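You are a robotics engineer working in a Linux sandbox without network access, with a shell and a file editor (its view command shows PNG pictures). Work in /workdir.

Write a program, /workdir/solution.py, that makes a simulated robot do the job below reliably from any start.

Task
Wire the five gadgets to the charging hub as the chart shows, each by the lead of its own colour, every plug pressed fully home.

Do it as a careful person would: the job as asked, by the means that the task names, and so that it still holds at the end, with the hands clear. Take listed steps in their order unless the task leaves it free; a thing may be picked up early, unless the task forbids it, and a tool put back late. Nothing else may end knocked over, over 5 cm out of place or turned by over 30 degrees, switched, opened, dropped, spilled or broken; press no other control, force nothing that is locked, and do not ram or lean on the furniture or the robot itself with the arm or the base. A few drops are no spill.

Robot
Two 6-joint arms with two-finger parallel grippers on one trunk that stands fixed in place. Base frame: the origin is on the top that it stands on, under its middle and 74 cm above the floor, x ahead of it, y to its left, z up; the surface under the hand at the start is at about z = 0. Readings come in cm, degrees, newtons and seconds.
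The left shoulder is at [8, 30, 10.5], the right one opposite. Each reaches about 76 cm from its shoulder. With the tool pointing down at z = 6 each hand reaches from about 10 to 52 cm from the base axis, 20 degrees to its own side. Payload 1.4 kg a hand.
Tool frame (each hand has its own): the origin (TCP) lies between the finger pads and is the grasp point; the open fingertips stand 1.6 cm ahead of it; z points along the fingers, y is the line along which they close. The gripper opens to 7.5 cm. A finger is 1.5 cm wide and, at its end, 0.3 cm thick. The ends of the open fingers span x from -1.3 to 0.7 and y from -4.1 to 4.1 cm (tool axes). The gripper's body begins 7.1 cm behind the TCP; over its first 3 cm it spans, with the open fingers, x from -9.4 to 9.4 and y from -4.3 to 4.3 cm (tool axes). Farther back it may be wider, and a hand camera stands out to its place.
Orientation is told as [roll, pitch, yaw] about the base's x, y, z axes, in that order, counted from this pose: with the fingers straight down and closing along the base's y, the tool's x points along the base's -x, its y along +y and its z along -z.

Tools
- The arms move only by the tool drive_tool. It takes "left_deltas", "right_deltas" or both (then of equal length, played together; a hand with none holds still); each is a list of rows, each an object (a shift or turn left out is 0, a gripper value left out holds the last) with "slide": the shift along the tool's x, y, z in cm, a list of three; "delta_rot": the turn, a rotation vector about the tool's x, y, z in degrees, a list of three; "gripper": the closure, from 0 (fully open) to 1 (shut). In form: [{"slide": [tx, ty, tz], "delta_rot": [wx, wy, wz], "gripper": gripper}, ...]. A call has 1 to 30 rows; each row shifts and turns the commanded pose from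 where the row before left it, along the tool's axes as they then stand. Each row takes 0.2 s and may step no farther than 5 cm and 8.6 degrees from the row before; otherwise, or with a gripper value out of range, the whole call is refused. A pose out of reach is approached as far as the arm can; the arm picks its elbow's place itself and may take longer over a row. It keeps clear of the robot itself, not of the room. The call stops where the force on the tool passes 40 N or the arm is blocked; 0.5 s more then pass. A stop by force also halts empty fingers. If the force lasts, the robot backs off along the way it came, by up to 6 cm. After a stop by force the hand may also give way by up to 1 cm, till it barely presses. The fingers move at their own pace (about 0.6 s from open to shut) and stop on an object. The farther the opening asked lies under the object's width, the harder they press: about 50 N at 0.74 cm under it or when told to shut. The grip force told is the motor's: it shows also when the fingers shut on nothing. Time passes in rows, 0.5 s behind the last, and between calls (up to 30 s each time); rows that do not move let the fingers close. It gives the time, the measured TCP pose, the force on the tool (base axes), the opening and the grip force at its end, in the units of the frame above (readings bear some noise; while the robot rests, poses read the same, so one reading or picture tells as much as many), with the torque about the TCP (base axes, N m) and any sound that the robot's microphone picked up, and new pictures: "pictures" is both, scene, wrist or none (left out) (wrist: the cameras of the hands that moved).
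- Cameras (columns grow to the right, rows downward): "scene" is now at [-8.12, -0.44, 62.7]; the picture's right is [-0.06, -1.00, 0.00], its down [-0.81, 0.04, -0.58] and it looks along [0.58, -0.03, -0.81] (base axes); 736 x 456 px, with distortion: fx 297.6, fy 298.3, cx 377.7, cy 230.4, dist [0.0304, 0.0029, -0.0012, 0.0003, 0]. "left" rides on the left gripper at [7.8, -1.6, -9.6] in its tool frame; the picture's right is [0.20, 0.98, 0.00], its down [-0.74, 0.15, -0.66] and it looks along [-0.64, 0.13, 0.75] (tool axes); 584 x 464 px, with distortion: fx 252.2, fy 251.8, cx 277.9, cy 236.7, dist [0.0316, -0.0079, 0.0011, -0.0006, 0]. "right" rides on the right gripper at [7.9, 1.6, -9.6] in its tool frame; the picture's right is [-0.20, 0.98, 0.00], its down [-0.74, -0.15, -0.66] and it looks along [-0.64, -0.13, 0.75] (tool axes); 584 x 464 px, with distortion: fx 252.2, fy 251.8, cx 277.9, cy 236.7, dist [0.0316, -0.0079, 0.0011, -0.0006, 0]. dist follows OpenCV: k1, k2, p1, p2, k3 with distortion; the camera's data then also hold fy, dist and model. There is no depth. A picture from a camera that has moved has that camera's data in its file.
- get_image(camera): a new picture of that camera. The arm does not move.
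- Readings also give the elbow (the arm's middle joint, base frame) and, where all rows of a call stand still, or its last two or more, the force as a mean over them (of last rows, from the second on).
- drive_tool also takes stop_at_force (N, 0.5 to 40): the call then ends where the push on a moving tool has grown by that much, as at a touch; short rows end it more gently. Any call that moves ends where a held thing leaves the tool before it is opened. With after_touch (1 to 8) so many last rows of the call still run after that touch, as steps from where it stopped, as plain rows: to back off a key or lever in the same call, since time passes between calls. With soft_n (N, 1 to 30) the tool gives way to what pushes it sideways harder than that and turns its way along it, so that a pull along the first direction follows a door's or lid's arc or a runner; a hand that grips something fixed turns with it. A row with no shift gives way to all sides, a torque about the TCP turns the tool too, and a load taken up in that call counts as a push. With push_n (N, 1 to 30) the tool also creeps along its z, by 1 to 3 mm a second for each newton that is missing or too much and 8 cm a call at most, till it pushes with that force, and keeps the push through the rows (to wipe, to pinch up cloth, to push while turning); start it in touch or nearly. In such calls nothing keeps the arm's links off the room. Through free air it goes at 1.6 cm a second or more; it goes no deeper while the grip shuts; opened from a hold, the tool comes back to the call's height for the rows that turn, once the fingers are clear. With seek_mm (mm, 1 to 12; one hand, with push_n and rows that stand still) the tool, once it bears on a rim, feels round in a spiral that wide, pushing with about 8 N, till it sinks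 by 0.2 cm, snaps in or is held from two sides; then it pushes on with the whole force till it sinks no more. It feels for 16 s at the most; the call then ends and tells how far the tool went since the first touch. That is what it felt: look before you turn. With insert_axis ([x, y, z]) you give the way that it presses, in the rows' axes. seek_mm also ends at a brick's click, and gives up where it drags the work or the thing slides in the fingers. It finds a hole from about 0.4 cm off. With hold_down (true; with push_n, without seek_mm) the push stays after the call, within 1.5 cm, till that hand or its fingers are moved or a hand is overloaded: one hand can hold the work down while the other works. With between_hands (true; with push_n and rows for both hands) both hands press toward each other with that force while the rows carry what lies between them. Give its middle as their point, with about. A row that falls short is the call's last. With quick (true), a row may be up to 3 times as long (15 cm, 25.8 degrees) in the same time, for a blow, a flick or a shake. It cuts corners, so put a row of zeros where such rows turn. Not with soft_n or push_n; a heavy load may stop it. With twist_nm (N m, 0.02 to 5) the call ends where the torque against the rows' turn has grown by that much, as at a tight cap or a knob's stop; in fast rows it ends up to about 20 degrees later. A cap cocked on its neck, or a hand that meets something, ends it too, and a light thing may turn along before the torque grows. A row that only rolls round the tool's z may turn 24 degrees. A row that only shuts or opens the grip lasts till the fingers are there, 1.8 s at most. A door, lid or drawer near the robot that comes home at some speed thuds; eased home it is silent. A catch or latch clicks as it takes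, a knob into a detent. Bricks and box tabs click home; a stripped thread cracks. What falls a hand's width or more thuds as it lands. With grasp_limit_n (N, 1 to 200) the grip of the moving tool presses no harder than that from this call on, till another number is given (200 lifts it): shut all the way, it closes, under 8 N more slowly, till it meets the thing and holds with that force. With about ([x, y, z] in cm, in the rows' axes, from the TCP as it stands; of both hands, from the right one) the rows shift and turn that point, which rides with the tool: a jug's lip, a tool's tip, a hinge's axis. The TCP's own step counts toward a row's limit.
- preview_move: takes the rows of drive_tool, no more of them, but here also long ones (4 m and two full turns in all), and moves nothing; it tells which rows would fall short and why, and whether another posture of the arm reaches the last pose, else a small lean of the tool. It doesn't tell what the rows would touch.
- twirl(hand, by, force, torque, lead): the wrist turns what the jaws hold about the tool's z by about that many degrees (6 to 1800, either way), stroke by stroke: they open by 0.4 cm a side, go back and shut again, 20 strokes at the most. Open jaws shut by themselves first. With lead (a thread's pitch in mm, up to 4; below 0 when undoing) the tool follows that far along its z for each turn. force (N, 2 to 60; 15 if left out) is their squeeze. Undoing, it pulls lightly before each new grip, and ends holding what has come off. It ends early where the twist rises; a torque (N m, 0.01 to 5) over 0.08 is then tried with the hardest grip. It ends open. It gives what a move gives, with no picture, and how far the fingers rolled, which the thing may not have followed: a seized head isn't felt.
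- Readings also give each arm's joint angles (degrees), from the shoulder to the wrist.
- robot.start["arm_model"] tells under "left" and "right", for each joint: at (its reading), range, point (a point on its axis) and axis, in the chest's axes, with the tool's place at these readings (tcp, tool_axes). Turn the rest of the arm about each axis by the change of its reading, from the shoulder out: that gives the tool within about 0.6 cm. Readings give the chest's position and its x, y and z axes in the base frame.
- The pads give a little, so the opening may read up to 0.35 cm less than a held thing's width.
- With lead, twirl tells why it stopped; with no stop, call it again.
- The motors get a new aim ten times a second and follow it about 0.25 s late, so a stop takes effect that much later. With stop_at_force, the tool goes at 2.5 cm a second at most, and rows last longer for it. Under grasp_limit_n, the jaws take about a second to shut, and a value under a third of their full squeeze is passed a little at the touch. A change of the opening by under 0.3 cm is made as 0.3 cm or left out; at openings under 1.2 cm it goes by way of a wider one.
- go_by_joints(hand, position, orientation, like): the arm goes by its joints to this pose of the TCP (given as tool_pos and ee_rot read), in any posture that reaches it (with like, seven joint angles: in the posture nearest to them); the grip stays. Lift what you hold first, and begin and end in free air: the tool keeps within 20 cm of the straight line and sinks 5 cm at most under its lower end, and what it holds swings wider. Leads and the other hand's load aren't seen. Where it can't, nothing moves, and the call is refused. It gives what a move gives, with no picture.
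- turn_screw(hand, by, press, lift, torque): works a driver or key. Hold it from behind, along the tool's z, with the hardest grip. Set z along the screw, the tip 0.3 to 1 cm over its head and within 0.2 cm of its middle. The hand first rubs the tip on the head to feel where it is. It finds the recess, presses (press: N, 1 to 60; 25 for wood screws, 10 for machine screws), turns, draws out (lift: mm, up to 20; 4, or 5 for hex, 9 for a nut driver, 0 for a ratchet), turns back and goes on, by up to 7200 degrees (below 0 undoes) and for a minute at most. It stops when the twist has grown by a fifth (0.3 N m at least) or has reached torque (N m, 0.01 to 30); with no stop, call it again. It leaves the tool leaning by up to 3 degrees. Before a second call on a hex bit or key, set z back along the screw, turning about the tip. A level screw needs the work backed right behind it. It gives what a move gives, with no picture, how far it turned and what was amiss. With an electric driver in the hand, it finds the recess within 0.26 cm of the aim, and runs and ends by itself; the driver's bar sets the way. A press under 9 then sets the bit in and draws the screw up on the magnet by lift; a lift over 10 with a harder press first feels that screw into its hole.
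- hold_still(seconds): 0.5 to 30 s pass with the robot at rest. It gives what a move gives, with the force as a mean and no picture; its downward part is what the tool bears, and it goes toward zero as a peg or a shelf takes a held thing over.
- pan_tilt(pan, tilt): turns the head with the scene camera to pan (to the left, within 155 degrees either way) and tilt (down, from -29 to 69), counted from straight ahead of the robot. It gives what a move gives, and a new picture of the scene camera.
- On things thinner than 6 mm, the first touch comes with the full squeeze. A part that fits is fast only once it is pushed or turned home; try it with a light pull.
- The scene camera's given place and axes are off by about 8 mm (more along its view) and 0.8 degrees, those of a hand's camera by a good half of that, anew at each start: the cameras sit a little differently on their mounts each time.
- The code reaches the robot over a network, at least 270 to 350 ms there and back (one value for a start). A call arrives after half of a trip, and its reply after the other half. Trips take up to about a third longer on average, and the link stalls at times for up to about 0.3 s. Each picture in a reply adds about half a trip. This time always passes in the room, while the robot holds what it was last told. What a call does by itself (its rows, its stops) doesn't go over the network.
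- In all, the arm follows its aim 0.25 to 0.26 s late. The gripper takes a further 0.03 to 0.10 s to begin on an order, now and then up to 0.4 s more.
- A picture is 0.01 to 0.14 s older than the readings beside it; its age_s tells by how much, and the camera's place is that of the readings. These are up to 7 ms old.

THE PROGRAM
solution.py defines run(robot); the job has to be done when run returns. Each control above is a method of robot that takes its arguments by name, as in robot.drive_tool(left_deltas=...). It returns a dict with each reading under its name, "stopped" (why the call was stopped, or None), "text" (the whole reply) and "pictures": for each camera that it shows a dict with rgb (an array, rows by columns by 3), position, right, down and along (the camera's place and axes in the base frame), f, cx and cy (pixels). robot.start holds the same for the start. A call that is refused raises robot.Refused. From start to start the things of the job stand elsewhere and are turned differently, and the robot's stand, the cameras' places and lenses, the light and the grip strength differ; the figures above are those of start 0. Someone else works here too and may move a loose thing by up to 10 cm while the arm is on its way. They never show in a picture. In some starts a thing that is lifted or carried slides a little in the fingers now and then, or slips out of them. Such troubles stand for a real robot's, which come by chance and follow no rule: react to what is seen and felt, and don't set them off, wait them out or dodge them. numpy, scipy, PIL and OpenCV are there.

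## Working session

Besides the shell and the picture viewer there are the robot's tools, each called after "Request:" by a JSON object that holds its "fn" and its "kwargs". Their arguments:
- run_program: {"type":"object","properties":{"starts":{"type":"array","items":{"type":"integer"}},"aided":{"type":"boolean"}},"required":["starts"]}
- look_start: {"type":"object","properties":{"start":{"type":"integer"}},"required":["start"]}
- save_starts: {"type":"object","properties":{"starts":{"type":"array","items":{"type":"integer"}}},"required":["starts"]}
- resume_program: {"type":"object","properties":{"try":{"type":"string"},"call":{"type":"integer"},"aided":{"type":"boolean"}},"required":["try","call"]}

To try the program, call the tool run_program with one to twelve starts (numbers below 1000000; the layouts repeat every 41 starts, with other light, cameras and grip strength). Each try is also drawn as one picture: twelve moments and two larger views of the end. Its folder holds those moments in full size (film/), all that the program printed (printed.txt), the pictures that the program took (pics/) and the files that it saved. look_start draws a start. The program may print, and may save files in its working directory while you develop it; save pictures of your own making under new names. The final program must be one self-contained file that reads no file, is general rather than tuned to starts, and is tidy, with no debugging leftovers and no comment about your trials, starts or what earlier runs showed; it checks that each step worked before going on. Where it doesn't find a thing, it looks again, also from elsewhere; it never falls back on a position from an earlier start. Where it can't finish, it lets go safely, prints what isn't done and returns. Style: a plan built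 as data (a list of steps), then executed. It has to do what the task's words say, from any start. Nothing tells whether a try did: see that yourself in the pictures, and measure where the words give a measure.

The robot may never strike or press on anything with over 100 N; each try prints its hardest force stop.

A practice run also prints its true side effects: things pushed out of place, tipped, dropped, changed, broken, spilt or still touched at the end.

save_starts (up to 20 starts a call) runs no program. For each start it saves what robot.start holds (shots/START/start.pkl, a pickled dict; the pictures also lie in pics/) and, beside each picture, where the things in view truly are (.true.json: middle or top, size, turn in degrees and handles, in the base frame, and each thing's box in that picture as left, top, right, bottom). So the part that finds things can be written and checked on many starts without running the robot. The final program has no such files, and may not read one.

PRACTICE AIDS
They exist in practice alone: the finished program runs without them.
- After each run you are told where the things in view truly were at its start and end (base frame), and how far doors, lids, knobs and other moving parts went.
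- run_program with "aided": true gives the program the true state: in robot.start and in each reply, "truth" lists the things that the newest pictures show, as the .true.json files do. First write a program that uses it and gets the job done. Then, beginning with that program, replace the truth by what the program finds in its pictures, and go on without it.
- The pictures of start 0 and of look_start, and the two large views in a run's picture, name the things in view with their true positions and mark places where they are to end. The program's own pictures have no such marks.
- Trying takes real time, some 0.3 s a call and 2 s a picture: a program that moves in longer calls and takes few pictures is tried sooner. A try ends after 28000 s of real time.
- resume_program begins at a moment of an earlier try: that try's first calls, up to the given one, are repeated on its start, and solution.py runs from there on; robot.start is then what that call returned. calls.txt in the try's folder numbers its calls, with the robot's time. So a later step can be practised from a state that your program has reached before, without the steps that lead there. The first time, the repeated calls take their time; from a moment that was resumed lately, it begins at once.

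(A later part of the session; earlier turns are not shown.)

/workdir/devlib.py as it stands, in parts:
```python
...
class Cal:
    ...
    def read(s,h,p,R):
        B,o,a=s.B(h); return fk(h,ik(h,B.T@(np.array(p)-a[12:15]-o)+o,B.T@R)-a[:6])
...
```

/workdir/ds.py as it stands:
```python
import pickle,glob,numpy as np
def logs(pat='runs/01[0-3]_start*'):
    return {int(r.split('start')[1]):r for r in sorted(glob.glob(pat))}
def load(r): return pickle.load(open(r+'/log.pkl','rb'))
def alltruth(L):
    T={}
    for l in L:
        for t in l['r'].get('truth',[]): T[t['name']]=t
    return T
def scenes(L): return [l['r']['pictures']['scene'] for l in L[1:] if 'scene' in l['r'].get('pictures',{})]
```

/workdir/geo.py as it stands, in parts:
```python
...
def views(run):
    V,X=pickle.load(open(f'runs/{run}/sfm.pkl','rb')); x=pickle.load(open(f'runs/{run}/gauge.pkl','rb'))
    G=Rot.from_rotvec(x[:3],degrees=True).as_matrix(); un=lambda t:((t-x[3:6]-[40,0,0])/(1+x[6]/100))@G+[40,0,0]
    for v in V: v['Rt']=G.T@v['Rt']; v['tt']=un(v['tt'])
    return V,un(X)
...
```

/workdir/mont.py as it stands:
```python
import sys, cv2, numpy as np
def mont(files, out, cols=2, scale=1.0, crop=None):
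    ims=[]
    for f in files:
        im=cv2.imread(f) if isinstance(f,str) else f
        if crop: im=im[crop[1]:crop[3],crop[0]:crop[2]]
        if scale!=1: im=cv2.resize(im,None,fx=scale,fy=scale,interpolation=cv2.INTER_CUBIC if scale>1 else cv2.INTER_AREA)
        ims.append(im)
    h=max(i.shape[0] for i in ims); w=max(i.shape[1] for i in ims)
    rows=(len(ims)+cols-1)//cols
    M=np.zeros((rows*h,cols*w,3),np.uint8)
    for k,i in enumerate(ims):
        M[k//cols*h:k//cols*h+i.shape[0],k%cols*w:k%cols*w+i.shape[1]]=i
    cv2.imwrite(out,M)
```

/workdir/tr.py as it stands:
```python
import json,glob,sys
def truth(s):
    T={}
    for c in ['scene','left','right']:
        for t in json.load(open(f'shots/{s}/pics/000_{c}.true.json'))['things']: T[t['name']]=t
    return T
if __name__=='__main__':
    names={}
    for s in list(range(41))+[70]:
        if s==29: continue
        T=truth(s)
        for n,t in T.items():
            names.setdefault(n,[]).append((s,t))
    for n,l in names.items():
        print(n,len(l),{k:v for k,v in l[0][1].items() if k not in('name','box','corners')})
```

View /workdir/v/a.png

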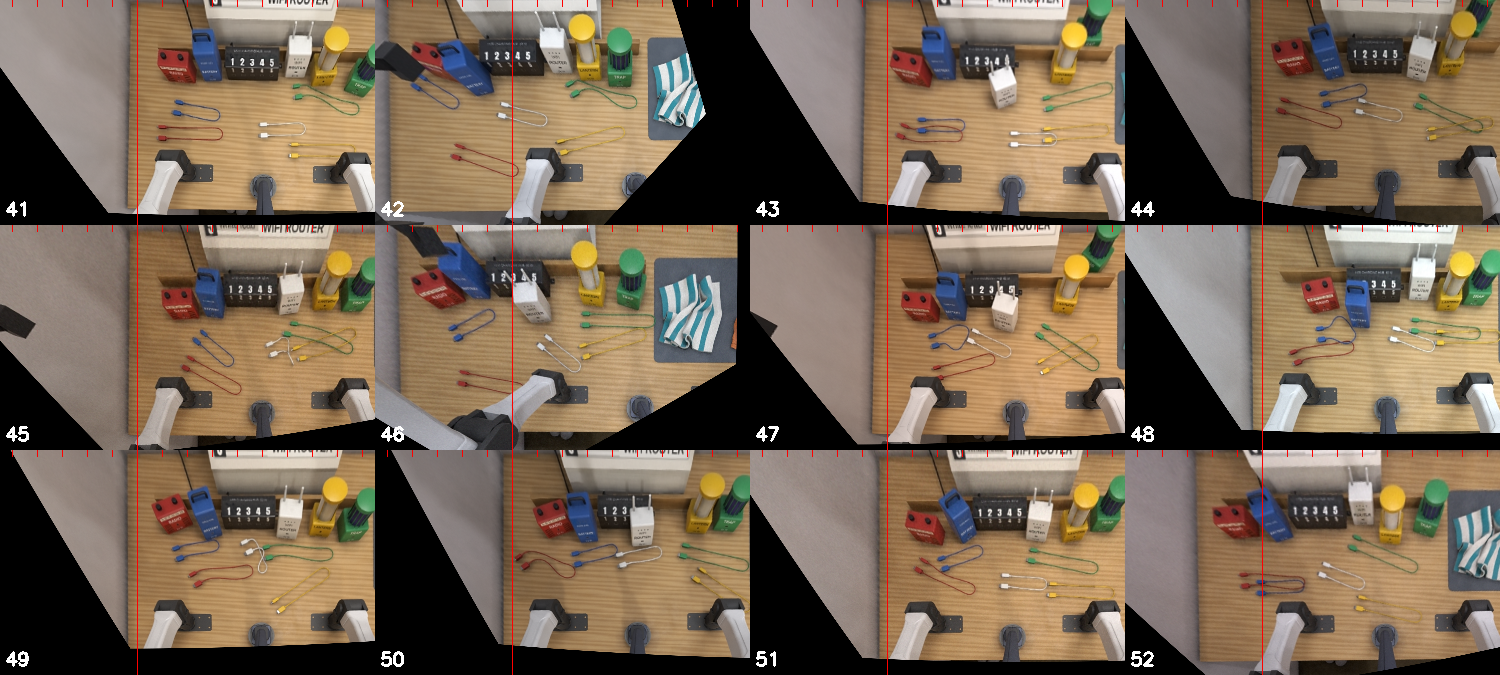

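```bash
cd /workdir
mkdir -p parts && cat > parts/p0_head.py <<'E'
"""Wires five gadgets to a charging hub as the wall chart shows.

The head camera finds the chart, the hub, the gadgets and the plugs.  Both arms are calibrated
against what their own cameras see.  The gadgets are stood against the rail behind them, which
takes the push, and every plug is then picked up, lined up with its socket by the hand's camera
and pressed until it snaps home.  Lengths are in cm, angles in degrees, forces in newtons.
"""
import itertools
from dataclasses import dataclass, replace

import cv2
import numpy as np
from PIL import Image, ImageDraw, ImageFont
from scipy.optimize import least_squares, minimize
from scipy.spatial.transform import Rotation


class Trouble(Exception):
    """A step did not work; it may be tried again after a new look."""

E
cat > parts/p1_kin.py <<'E'

# ---------------------------------------------------------------- kinematics

SIDE = {"left": 1.0, "right": -1.0}
SHOULDER, UPPER_ARM, FOREARM, CRANK, WRIST = 2.0, 26.4, 24.5, 6.0, 7.4
TCP_FROM_WRIST = np.array([4.4, 0.0, 16.6])
JOINT_LOW = np.array([-145, -84, 6, -85, -85, -115.0])
JOINT_HIGH = np.array([145, 114, 170, 85, 85, 115.0])
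STIFFNESS = np.radians([8000, 8000, 8000, 1000, 1000, 1000.0])  # N cm per degree
DOWN = np.diag([-1.0, 1.0, -1.0])
UP = np.array([0.0, 0.0, 1.0])


def rx(angle):
    c, s = np.cos(np.radians(angle)), np.sin(np.radians(angle))
    return np.array([[1, 0, 0], [0, c, -s], [0, s, c]])


def ry(angle):
    c, s = np.cos(np.radians(angle)), np.sin(np.radians(angle))
    return np.array([[c, 0, s], [0, 1, 0], [-s, 0, c]])


def rz(angle):
    c, s = np.cos(np.radians(angle)), np.sin(np.radians(angle))
    return np.array([[c, -s, 0], [s, c, 0], [0, 0, 1]])


def turn(vector):
    return cv2.Rodrigues(np.radians(np.asarray(vector, float)))[0]


def turn_vector(matrix):
    return Rotation.from_matrix(matrix).as_rotvec(degrees=True)


def wrap(angle):
    return (angle + 180) % 360 - 180


def along(heading):
    return rz(heading)[:, 0]


def bearing(vector):
    return np.degrees(np.arctan2(vector[1], vector[0]))


def distance(a, b):
    """Distance on the table."""
    return np.hypot(a[0] - b[0], a[1] - b[1])


def aim(heading, tilt):
    """Tool axes with the fingers raised by tilt from straight down toward the heading."""
    return rz(heading) @ ry(-tilt) @ DOWN


def arm_base(hand):
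    return np.array([6.0, 30.0 * SIDE[hand], 10.5])


def arm_links(hand, q):
    """The arm's corner points from the shoulder to the wrist, and the tool's axes."""
    axes = rz(q[0])
    shoulder = arm_base(hand) + axes[:, 0] * SHOULDER
    axes = axes @ ry(q[1])
    elbow = shoulder + axes[:, 2] * UPPER_ARM
    axes = axes @ ry(q[2])
    crank = elbow - axes[:, 0] * CRANK
    forearm_end = crank + axes[:, 2] * FOREARM
    axes = axes @ ry(q[3])
    wrist = forearm_end + axes[:, 2] * WRIST
    return np.array([shoulder, elbow, crank, forearm_end, wrist]), axes @ rx(q[4]) @ rz(q[5])


def forward(hand, q):
    points, axes = arm_links(hand, q)
    return points[-1] + axes @ TCP_FROM_WRIST, axes


def inverse(hand, position, axes):
    """Joint angles for a tool pose with the wrist ahead of the arm's base, or None."""
    wrist = position - axes @ TCP_FROM_WRIST - arm_base(hand)
    swing = bearing(wrist)
    m = rz(-swing) @ axes
    pitch = (np.degrees(np.arctan2(m[0, 2], m[2, 2])) + 60) % 360 - 60
    out = np.hypot(wrist[0], wrist[1]) - SHOULDER - WRIST * np.sin(np.radians(pitch))
    up = wrist[2] - WRIST * np.cos(np.radians(pitch))
    lower = np.hypot(FOREARM, CRANK)
    cosine = (out ** 2 + up ** 2 - UPPER_ARM ** 2 - lower ** 2) / (2 * UPPER_ARM * lower)
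    if abs(cosine) > 0.97:
        return None
    bend = np.arccos(cosine)
    shoulder = np.degrees(np.arctan2(out, up) - np.arctan2(lower * np.sin(bend), UPPER_ARM + lower * cosine))
    elbow = np.degrees(bend + np.arctan2(CRANK, FOREARM))
    return np.array([swing, shoulder, elbow, pitch - shoulder - elbow,
                     np.degrees(np.arcsin(np.clip(-m[1, 2], -1, 1))), np.degrees(np.arctan2(m[1, 0], m[1, 1]))])


def read_joints(reply, hand):
    j, s = reply[hand + "_joint angles"], SIDE[hand]
    return np.array([-s * j[0], j[1], j[3], j[4], -s * (j[5] - 90), -s * j[6]])


def read_pose(reply, hand):
    axes = Rotation.from_euler("xyz", reply[hand + "_ee_rot"], degrees=True).as_matrix() @ DOWN
    return np.array(reply[hand + "_tool_pos"], float), axes


class ArmModel:
    """Maps an arm's joint readings to where its tool and its camera truly are."""

    # joint zeros, camera turn, camera shift, base shift, base tilt
    SPREAD = np.array([2.0] * 3 + [3.0] * 3 + [0.4] * 3 + [0.3] * 3 + [0.8] * 3 + [0.7] * 2)

    def __init__(self, hand, start):
        self.hand = hand
        self.errors = np.zeros(len(self.SPREAD))
        position, axes = read_pose(start, hand)
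        view = View(start["pictures"][hand])
        self.mount = axes.T @ (view.position - position), axes.T @ view.axes

    def base(self):
        tilt = turn([*self.errors[15:17], 0])
        return arm_base(self.hand) + self.errors[12:15] - tilt @ arm_base(self.hand), tilt

    def tool(self, q):
        shift, tilt = self.base()
        position, axes = forward(self.hand, q + self.errors[:6])
        return shift + tilt @ position, tilt @ axes

    def links(self, q):
        shift, tilt = self.base()
        points, axes = arm_links(self.hand, q + self.errors[:6])
        return shift + points @ tilt.T, tilt @ axes

    def camera_in_tool(self):
        return self.mount[0] + self.errors[9:12], turn(self.errors[6:9]) @ self.mount[1]

    def camera(self, q):
        position, axes = self.tool(q)
        offset, camera_axes = self.camera_in_tool()
        return position + axes @ offset, axes @ camera_axes

    def joints(self, position, axes):
        """The readings at which the tool truly has this pose, or None if it is out of reach."""
        shift, tilt = self.base()
        q = inverse(self.hand, tilt.T @ (position - shift), tilt.T @ axes)
        if q is None:
            return None
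        q = q - self.errors[:6]
        return q if (q > JOINT_LOW).all() and (q < JOINT_HIGH).all() else None

    def lead_for_force(self, q, force, point):
        """How far each joint must be told beyond q for the tool to push with this force at this point."""
        position, axes = self.tool(q)
        local = axes.T @ (point - position)
        torque = np.zeros(6)
        for j in range(6):
            position, axes = self.tool(q + 0.01 * np.eye(6)[j])
            torque[j] = force @ (position + axes @ local - point) / np.radians(0.01)
        return torque / STIFFNESS


class HeadModel:
    """Corrects the given place of the head camera for how it sits on its mount."""

    SPREAD = np.array([0.7] * 3 + [0.6, 0.6, 1.0])

    def __init__(self):
        self.errors = np.zeros(len(self.SPREAD))

    def camera(self, picture):
        view = View(picture)
        return view.position + view.axes @ self.errors[3:], view.axes @ turn(self.errors[:3])

E
cat > parts/p2_view.py <<'E'

# ---------------------------------------------------------------- cameras and calibration

class View:
    """A picture with the place it was taken from."""

    def __init__(self, picture, pose=None):
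        self.picture = picture
        self.rgb = np.ascontiguousarray(picture["rgb"])
        self.lens = np.array([[picture["f"], 0, picture["cx"]],
                              [0, picture.get("fy", picture["f"]), picture["cy"]], [0, 0, 1.0]])
        self.dist = np.array(picture.get("dist", [0] * 5), float)
        if pose is None:
            u, _, v = np.linalg.svd(np.array([picture["right"], picture["down"], picture["along"]], float).T)
            pose = np.array(picture["position"], float), u @ v
        self.position, self.axes = pose

    def project(self, points):
        local = (points - self.position) @ self.axes
        depth = np.maximum(local[..., 2], 1e-3)
        x, y = np.clip(local[..., 0] / depth, -3, 3), np.clip(local[..., 1] / depth, -3, 3)
        k1, k2, p1, p2, k3 = self.dist
        r = np.minimum(x * x + y * y, 3.0)
        gain = 1 + r * (k1 + r * (k2 + r * k3))
        u = x * gain + 2 * p1 * x * y + p2 * (r + 2 * x * x)
        v = y * gain + 2 * p2 * x * y + p1 * (r + 2 * y * y)
        pixels = np.stack([self.lens[0, 0] * u + self.lens[0, 2], self.lens[1, 1] * v + self.lens[1, 2]], -1)
        return np.where(local[..., 2:] > 1.0, pixels, -1000.0)

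    def local_rays(self, pixels):
        flat = cv2.undistortPoints(np.array(pixels, float).reshape(-1, 1, 2), self.lens, self.dist)[:, 0]
        rays = np.c_[flat, np.ones(len(flat))]
        return rays / np.linalg.norm(rays, axis=1, keepdims=True)

    def on_level(self, pixels, height):
        """Where the rays through these pixels cross a level plane."""
        rays = self.local_rays(pixels) @ self.axes.T
        return self.position + rays * ((height - self.position[2]) / np.minimum(rays[:, 2:], -1e-3))

    def sample(self, points, image=None, outside=0):
        """The picture (or a map laid over it) at a grid of points."""
        pixels = self.project(points).astype(np.float32)
        return cv2.remap(self.rgb if image is None else image, pixels, None, cv2.INTER_LINEAR,
                         borderMode=cv2.BORDER_CONSTANT, borderValue=(outside,) * 4)

    def shows(self, points, border=0):
        pixels = self.project(points)
        return ((pixels >= border) & (pixels < np.array(self.rgb.shape[1::-1]) - border)).all(-1)


def plane_grid(origin, across, down, across_steps, down_steps):
    return origin + across_steps[None, :, None] * across + down_steps[:, None, None] * down


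def matched_rays(views):
    """Features seen in two views: the two view numbers and the two rays in camera axes."""
    sift = cv2.SIFT_create(nfeatures=1500, contrastThreshold=0.012, enable_precise_upscale=True)
    features = []
    for view in views:
        grey = cv2.normalize(cv2.cvtColor(view.rgb, cv2.COLOR_RGB2GRAY), None, 0, 255, cv2.NORM_MINMAX)
        points, marks = sift.detectAndCompute(grey, None)
        marks = np.sqrt(marks / marks.sum(1, keepdims=True))
        features.append((view.local_rays([p.pt for p in points]), marks))
    found = []
    for a, b in itertools.combinations(range(len(views)), 2):
        likeness = features[a][1] @ features[b][1].T
        rows = np.arange(len(likeness))
        best = likeness.argmax(1)
        first = likeness[rows, best]
        mutual = likeness.argmax(0)[best] == rows
        likeness[rows, best] = 0
        keep = mutual & (1 - first < 0.6 * (1 - likeness.max(1)))
        ray_a, ray_b = features[a][0][keep], features[b][0][best[keep]]
        miss = epipolar_miss(ray_a @ views[a].axes.T, ray_b @ views[b].axes.T, views[b].position - views[a].position)
        keep = (abs(miss) < 9) & (np.linalg.norm(ray_a - ray_b, axis=1) > 0.02)  # the hand's own fingers stand still
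        if keep.sum() < 12:
            continue
        ray_a, ray_b = ray_a[keep], ray_b[keep]
        _, agree = cv2.findEssentialMat(ray_a[:, :2] / ray_a[:, 2:], ray_b[:, :2] / ray_b[:, 2:], np.eye(3),
                                        cv2.RANSAC, 0.99, 0.005)
        if agree is not None and agree.sum() >= 10:
            keep = agree[:, 0] > 0
            found.append(np.c_[np.full((keep.sum(), 2), (a, b)), ray_a[keep], ray_b[keep]])
    if not found:
        raise Trouble("the cameras have nothing in common to calibrate by")
    found = np.vstack(found)
    return found[:, 0].astype(int), found[:, 1].astype(int), found[:, 2:5], found[:, 5:]


def epipolar_miss(ray_a, ray_b, baseline):
    """The angle by which two rays miss each other."""
    baseline = baseline / np.maximum(np.linalg.norm(baseline, axis=-1, keepdims=True), 1e-6)
    normal_a, normal_b = np.cross(baseline, ray_a), np.cross(baseline, ray_b)
    return np.degrees((normal_a * ray_b).sum(1) / np.sqrt((normal_a ** 2 + normal_b ** 2).sum(1) + 1e-6))


def crossing_points(place_a, ray_a, place_b, ray_b):
    cosine = (ray_a * ray_b).sum(1)
    baseline = place_b - place_a
    reach = ((baseline * ray_a).sum(1) - cosine * (baseline * ray_b).sum(1)) / (1 - cosine ** 2 + 1e-9)
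    return place_a + ray_a * reach[:, None]


def find_table(points):
    """Picks out the points of the lowest well-filled plane near z = 0."""
    near = (abs(points[:, 2]) < 4) & (points[:, 0] > 5) & (points[:, 0] < 70)
    best, best_score = near, -np.inf
    for slope in itertools.product(np.arange(-0.04, 0.041, 0.005), repeat=2):
        height = points[near, 2] - points[near, :2] @ slope
        counts, edges = np.histogram(height, np.arange(-8, 8, 0.1))
        score = np.convolve(counts, [1, 2, 3, 3, 2, 1, 0, -1, -2, -2, -2], "full")[2:2 + len(counts)]
        if score.max() > best_score:
            best_score = score.max()
            best = near & (abs(points[:, 2] - points[:, :2] @ slope - edges[score.argmax()]) < 0.5)
    return best


def calibrate(shots):
    """Fits the errors of the models so that all pictures agree and the table lies at z = 0.

    Each shot is (model, what the model needs to place the camera, picture).
    """
    models = list(dict.fromkeys(model for model, _, _ in shots))
    starts = np.cumsum([0] + [len(model.SPREAD) for model in models])
    play = [[0.02] * 6 if isinstance(model, HeadModel) else [0.2] * 3 + [0.07] * 3 for model, _, _ in shots]
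    spread = np.concatenate([model.SPREAD for model in models] + play)
    a, b, local_a, local_b = matched_rays([View(picture, model.camera(at)) for model, at, picture in shots])

    def model_poses(values):
        for model, start in zip(models, starts):
            model.errors = values[start:start + len(model.SPREAD)].copy()
        poses = [model.camera(at) for model, at, _ in shots]
        return np.array([pose[0] for pose in poses]), np.array([pose[1] for pose in poses])

    def pose_slopes(values):
        places, axes = model_poses(values)
        slopes = np.c_[np.zeros((6 * len(shots), starts[-1])), np.eye(6 * len(shots))]
        for k in range(starts[-1]):
            new_places, new_axes = model_poses(values + 1e-3 * np.eye(len(values))[k])
            slopes[:, k] = np.c_[turn_vector(new_axes @ axes.transpose(0, 2, 1)), new_places - places].ravel() / 1e-3
        return slopes

    def sight_lines(values):
        places, axes = model_poses(values)
        loose = values[starts[-1]:].reshape(-1, 6)
        places, axes = places + loose[:, 3:], Rotation.from_rotvec(loose[:, :3], degrees=True).as_matrix() @ axes
        return [places[a], np.einsum("nij,nj->ni", axes[a], local_a), places[b], np.einsum("nij,nj->ni", axes[b], local_b)]

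    def misses(lines):
        return np.stack([epipolar_miss(lines[1], lines[3], lines[2] - lines[0]), crossing_points(*lines)[:, 2]])

    values = np.zeros(len(spread))
    on_table = np.zeros(len(a), bool)
    columns = np.c_[6 * a[:, None] + np.arange(6), 6 * b[:, None] + np.arange(6)]
    for step, width in enumerate([3, 2, 1, 0.6, 0.3, 0.2, 0.15, 0.15, 0.15, 0.12, 0.12, 0.12, 0.12]):
        lines = sight_lines(values)
        miss = misses(lines)
        points = crossing_points(*lines)
        blur = np.radians(0.12) * np.linalg.norm(points - lines[0], axis=1) / np.linalg.norm(
            np.cross(lines[1], lines[3]), axis=1) + 0.05
        if step == 7:
            sharp = (abs(miss[0]) < 0.3) & (blur < 0.4)
            on_table[sharp] = find_table(points[sharp])
        slopes = []
        for end, k in itertools.product((0, 2), range(6)):
            moved = list(lines)
            if k < 3:
                moved[end + 1] = lines[end + 1] @ turn(1e-3 * np.eye(3)[k]).T
            else:
                moved[end] = lines[end] + 1e-3 * np.eye(3)[k - 3]
            slopes.append((misses(moved) - miss) / 1e-3)
        slopes = np.stack(slopes, -1)
        weight = np.stack([0.3 / (width ** 2 + miss[0] ** 2),
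                           0.3 * on_table / (blur ** 2 + (miss[1] ** 2 if step > 7 else 0))])
        normal, pull = np.zeros((6 * len(shots),) * 2), np.zeros(6 * len(shots))
        np.add.at(normal, (columns[:, :, None], columns[:, None, :]), np.einsum("kn,kni,knj->nij", weight, slopes, slopes))
        np.add.at(pull, columns, np.einsum("kn,kni->ni", weight * miss, slopes))
        chain = pose_slopes(values)
        values = values - np.linalg.solve(chain.T @ normal @ chain + np.diag(spread ** -2.0),
                                          chain.T @ pull + values / spread ** 2)
    good = abs(misses(sight_lines(values))[0]) < 0.25
    calibrate.debug = values[starts[-1]:].reshape(-1, 6), np.bincount(np.r_[a[good], b[good]], minlength=len(shots)), points, on_table, good  #DEV
    return np.bincount(np.r_[a[good], b[good]], minlength=len(shots))

E
cat > build.py <<'E'
import glob,sys,re
src=''.join(open(f).read() for f in sorted(glob.glob('/workdir/parts/p*.py')))
open('/workdir/prog.py','w').write(src)
clean=''.join(l for l in src.splitlines(True) if not l.rstrip().endswith('#DEV'))
open('/workdir/final.py','w').write(clean.rstrip()+'\n')
E
python3 build.py && cat > t_cal.py <<'E'
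import sys,time; from prog import *; from ds import *
np.set_printoptions(precision=2,suppress=True,linewidth=200)
def shots_of(L,hands):
    M={h:ArmModel(h,L[0]['r']) for h in SIDE}; M['scene']=HeadModel(); S=[]
    for l in L[1:]:
        for c,p in l['r'].get('pictures',{}).items():
            if c=='scene': S.append((M[c],p,p))
            elif c in hands and not l['r']['stopped']: S.append((M[c],read_joints(l['r'],c),p))
    return M,S
if __name__=='__main__':
  for s in map(int,sys.argv[1:]):
    L=load(logs()[s]); bad=any(l['r'].get('stopped') for l in L)
    M,S=shots_of(L,['right'] if bad else ['left','right']); t=time.process_time(); n=calibrate(S); play,n,P,tab,good=calibrate.debug
    print(s,'t %.1f'%(time.process_time()-t),n,'table',tab.sum(),np.percentile(P[tab,2],[10,50,90]),'play',play[4:].std(0))
    for h,m in M.items():
        if m.errors.any(): print('  ',h,m.errors)
    pickle.dump({h:m.errors for h,m in M.items()},open(logs()[s]+'/cal.pkl','wb'))
E
python3 t_cal.py 42 43 46 52 41 44
```

```text
Traceback (most recent call last):
  File "/workdir/t_cal.py", line 14, in <module>
    print(s,'t %.1f'%(time.process_time()-t),n,'table',tab.sum(),np.percentile(P[tab,2],[10,50,90]),'play',play[4:].std(0))
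                                                                 ~~~~~~~~~~~~~^^^^^^^^^^^^^^^^^^^^^
IndexError: index -1 is out of bounds for axis 0 with size 0
```

```bash
cd /workdir && cat > t2.py <<'E'
from t_cal import *
import matplotlib
E
python3 t2.py 2>&1 | tail -1; cat > t2.py <<'E'
from t_cal import *
from mont import mont
s=int(sys.argv[1]); L=load(logs()[s]); M,S=shots_of(L,['left','right']); calibrate(S); play,n,P,tab,good=calibrate.debug
print(n,len(good),good.sum(),tab.sum()); print(np.histogram(P[good,2],np.arange(-4,8,.5))[0])
for h,m in M.items(): print(h,m.errors)
mont([np.ascontiguousarray(p['rgb'][::-1,::-1,::-1]) for m,_,p in S[4:16]],'v/a.png',4,.6)
E
python3 t2.py 43
```

```text
ModuleNotFoundError: No module named 'matplotlib'
[ 874 1075 1079 1338  116  142  127  116   86   84   80   85   89   90  133    0    9   46   52   39   50   78   48    0    0    0] 3126 2918 0
[ 2  3  3  0  1  1  2  2  4  6 11  6 11  9 19 26 47 67 60 48 56 54 72]
left [ 0.27 -0.77 -0.2   0.71  2.05 -1.53  0.05 -0.06 -0.05  0.03  0.04  0.02  0.02  0.1  -0.01 -0.06  0.01]
right [-1.36  0.14  0.09  0.68 -1.63 -1.45  0.01 -0.03  0.02 -0.08 -0.14 -0.02  0.47 -0.17  0.01  0.11  0.3 ]
scene [ 0.36 -0.08 -0.71 -0.06  0.07  0.03]
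```

View /workdir/v/a.png

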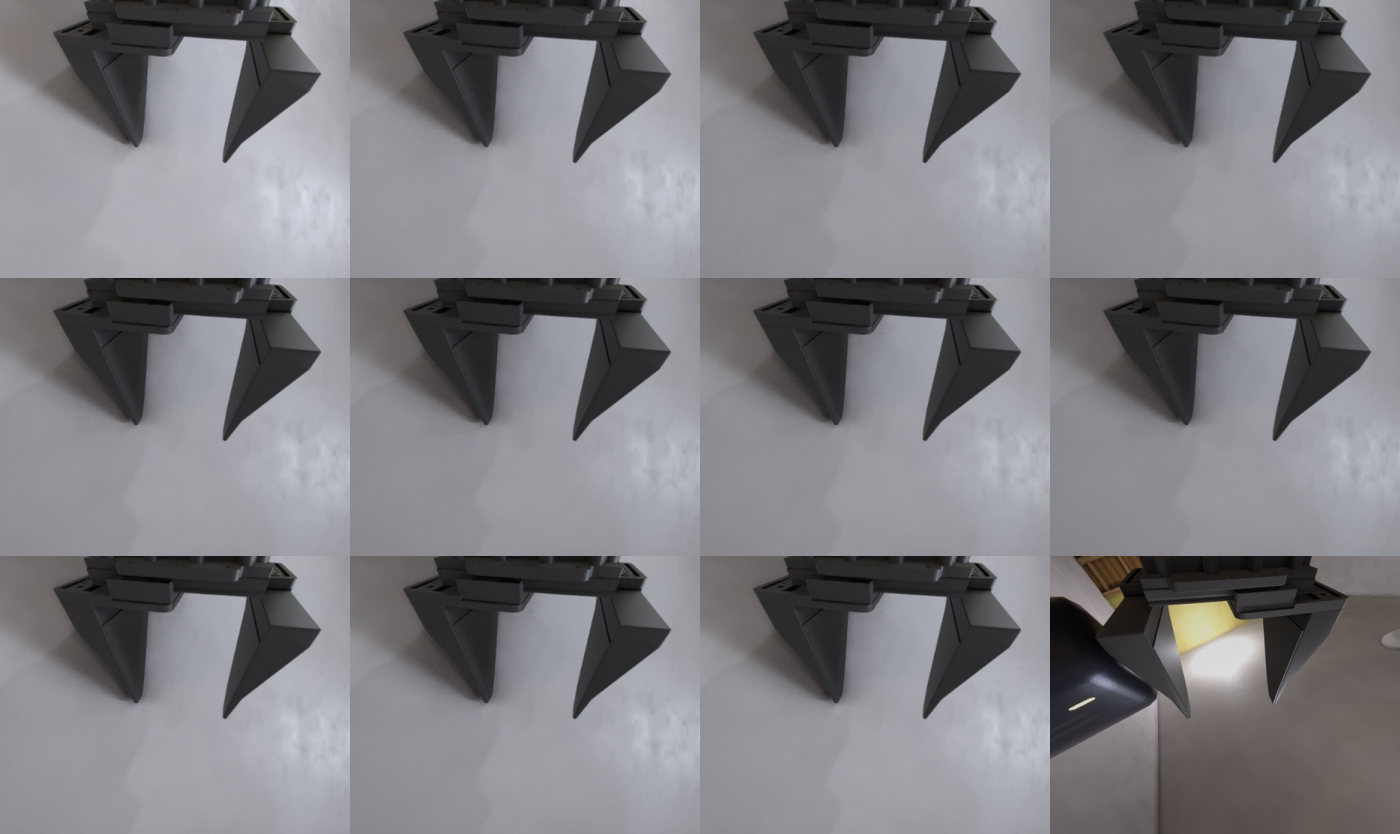

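```bash
cd /workdir && python3 - <<'E'
from ds import *; from mont import mont; import cv2
L=load('runs/006_start0'); P=[(i,c,p) for i,l in enumerate(L) for c,p in l['r'].get('pictures',{}).items()][-4:]
print([(i,c) for i,c,p in P])
ims=[np.ascontiguousarray(p['rgb'][::-1,::-1,::-1]) for i,c,p in P]
mont([cv2.convertScaleAbs(i,alpha=1.5,beta=20) for i in (ims[1],ims[3])],'v/a.png',2,1.2)
E
sed -n 1,60p runs/009_start0/log.txt | grep -v 'true err' | cut -c1-170 | grep -v '^[0-9]' | head -40
```

```text
[(40, 'right'), (41, 'right'), (43, 'right'), (44, 'left')]
TRIAL 0 0.25
   truth ([41.1, 11.6, 2.6], -90.0, 89)
     pos F 2 [-0.26  0.    0.03] 
     pos F 4 [-0.12  0.02  0.14] 
     pos F 7 [-0.02  0.01  0.17] 
     pos F 10 [ 0.16 -0.    0.21] ([41.6, 11.7, 2.8], -90.0, 90)
   ## ['heard: snap']
     pos F 14 [ 0.69 -0.05  0.26] 
     pos F 18 [ 0.77 -0.07  0.34] ([42.0, 11.7, 2.8], -90.0, 91)
     pos F 22 [ 0.83 -0.1   0.36] 
     pos F 26 [ 0.9  -0.1   0.42] ([42.0, 11.7, 2.8], -90.0, 91)
     pos F 14 [ 0.69 -0.05  0.26] 
     pos F 0 [ 0.36 -0.06  0.12] ([42.0, 11.7, 2.8], -90.0, 91)
     pos F -5 [ 0.23 -0.04  0.02]
   ## ['heard: pop']
     pos F -10 [-4.1   0.46 -2.33]
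TRIAL 0 0.45
```

View /workdir/v/a.png

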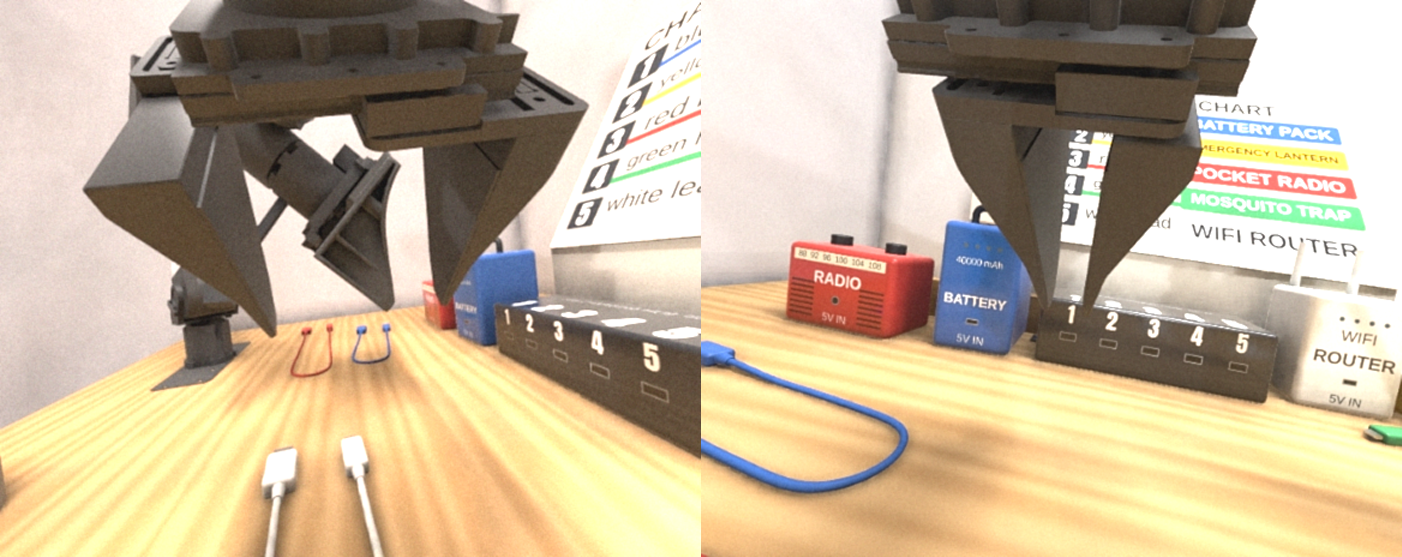

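```bash
cd /workdir && cat > t2.py <<'E'
from t_cal import *
import json
from tr import truth
C={k:[] for k in('red','blue','green','yellow','white')}; W=[]
for s,r in logs().items():
    L=load(r); T=alltruth(L); v=View(scenes(L)[-1]); t=[x['centre'] for n,x in T.items() if 'plug' in n]; yc=np.mean(t,0)[1]
    G=plane_grid(np.array([15,yc-30,0.]),np.array([1,0,0.]),np.array([0,1,0.]),np.arange(0,25,.5),np.arange(0,60,.5)); wood=np.median(v.sample(G).reshape(-1,3),0); W.append(wood)
    for c in C:
        t=T.get(c+' wide plug')
        if not t: continue
        G=plane_grid(np.array(t['centre']),np.array([1,0,0.]),np.array([0,1,0.]),np.arange(-2.5,2.5,.1),np.arange(-2.5,2.5,.1)); im=cv2.blur(v.sample(G).astype(float),(7,7))/wood
        d=np.linalg.norm(np.log(im+.05)-np.log(im+.05).mean(2,keepdims=True),axis=2) if c!='white' else im[...,2]; C[c].append(im.reshape(-1,3)[d.argmax()])
print(np.array(W).astype(int).tolist())
for c in C: print(c,np.median(C[c],0),np.std(C[c],0))
L=load(logs()[43]); v=View(scenes(L)[-1]); wood=W[2]
for n,(x,y) in dict(radio_top=(218,193),radio_face=(212,212),batt_top=(258,175),batt_face=(262,200),hub=(305,205),rout_face=(355,238),rout_top=(348,203),lant_cap=(439,163),lant_base=(432,205),trap_cap=(463,134),trap_base=(458,166),wall=(100,200),chart=(340,148),mat=(520,250),teal=(530,195),shirt=(680,215),rail=(385,178)).items():
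    print(n,v.rgb[y-1:y+2,x-1:x+2].mean((0,1))/wood,end='; ')
from mont import mont
mont([np.ascontiguousarray(View(scenes(load(logs()[s]))[-1]).rgb[110:270,170:560,::-1]) for s in(43,47)],'v/a.png',1,3)
E
python3 t2.py
```

```text
[[185, 150, 103], [172, 143, 103], [186, 151, 109], [140, 111, 77], [165, 129, 84], [163, 134, 97], [175, 135, 91], [189, 162, 118], [172, 135, 92], [155, 123, 87], [174, 136, 93], [157, 122, 88]]
red [0.8  0.33 0.44] [0.14 0.06 0.1 ]
blue [0.3  0.6  1.51] [0.05 0.03 0.2 ]
green [0.44 1.08 1.01] [0.02 0.02 0.02]
yellow [1.32 1.31 0.66] [0.19 0.21 0.13]
white [1.33 1.64 2.31] [0.03 0.05 0.09]
radio_top [0.8  0.34 0.44]; radio_face [0.75 0.53 0.63]; batt_top [0.25 0.52 1.31]; batt_face [0.3  0.45 0.98]; hub [0.28 0.28 0.31]; rout_face [0.83 0.92 1.18]; rout_top [1.33 1.62 2.26]; lant_cap [1.37 1.43 0.68]; lant_base [0.76 0.68 0.2 ]; trap_cap [0.42 1.08 0.98]; trap_base [0.36 0.67 0.64]; wall [0.81 0.92 1.27]; chart [1.23 1.46 1.94]; mat [1.19 1.2  1.23]; teal [1.31 1.59 2.16]; shirt [0.33 0.6  1.02]; rail [0.65 0.56 0.43]; 
```

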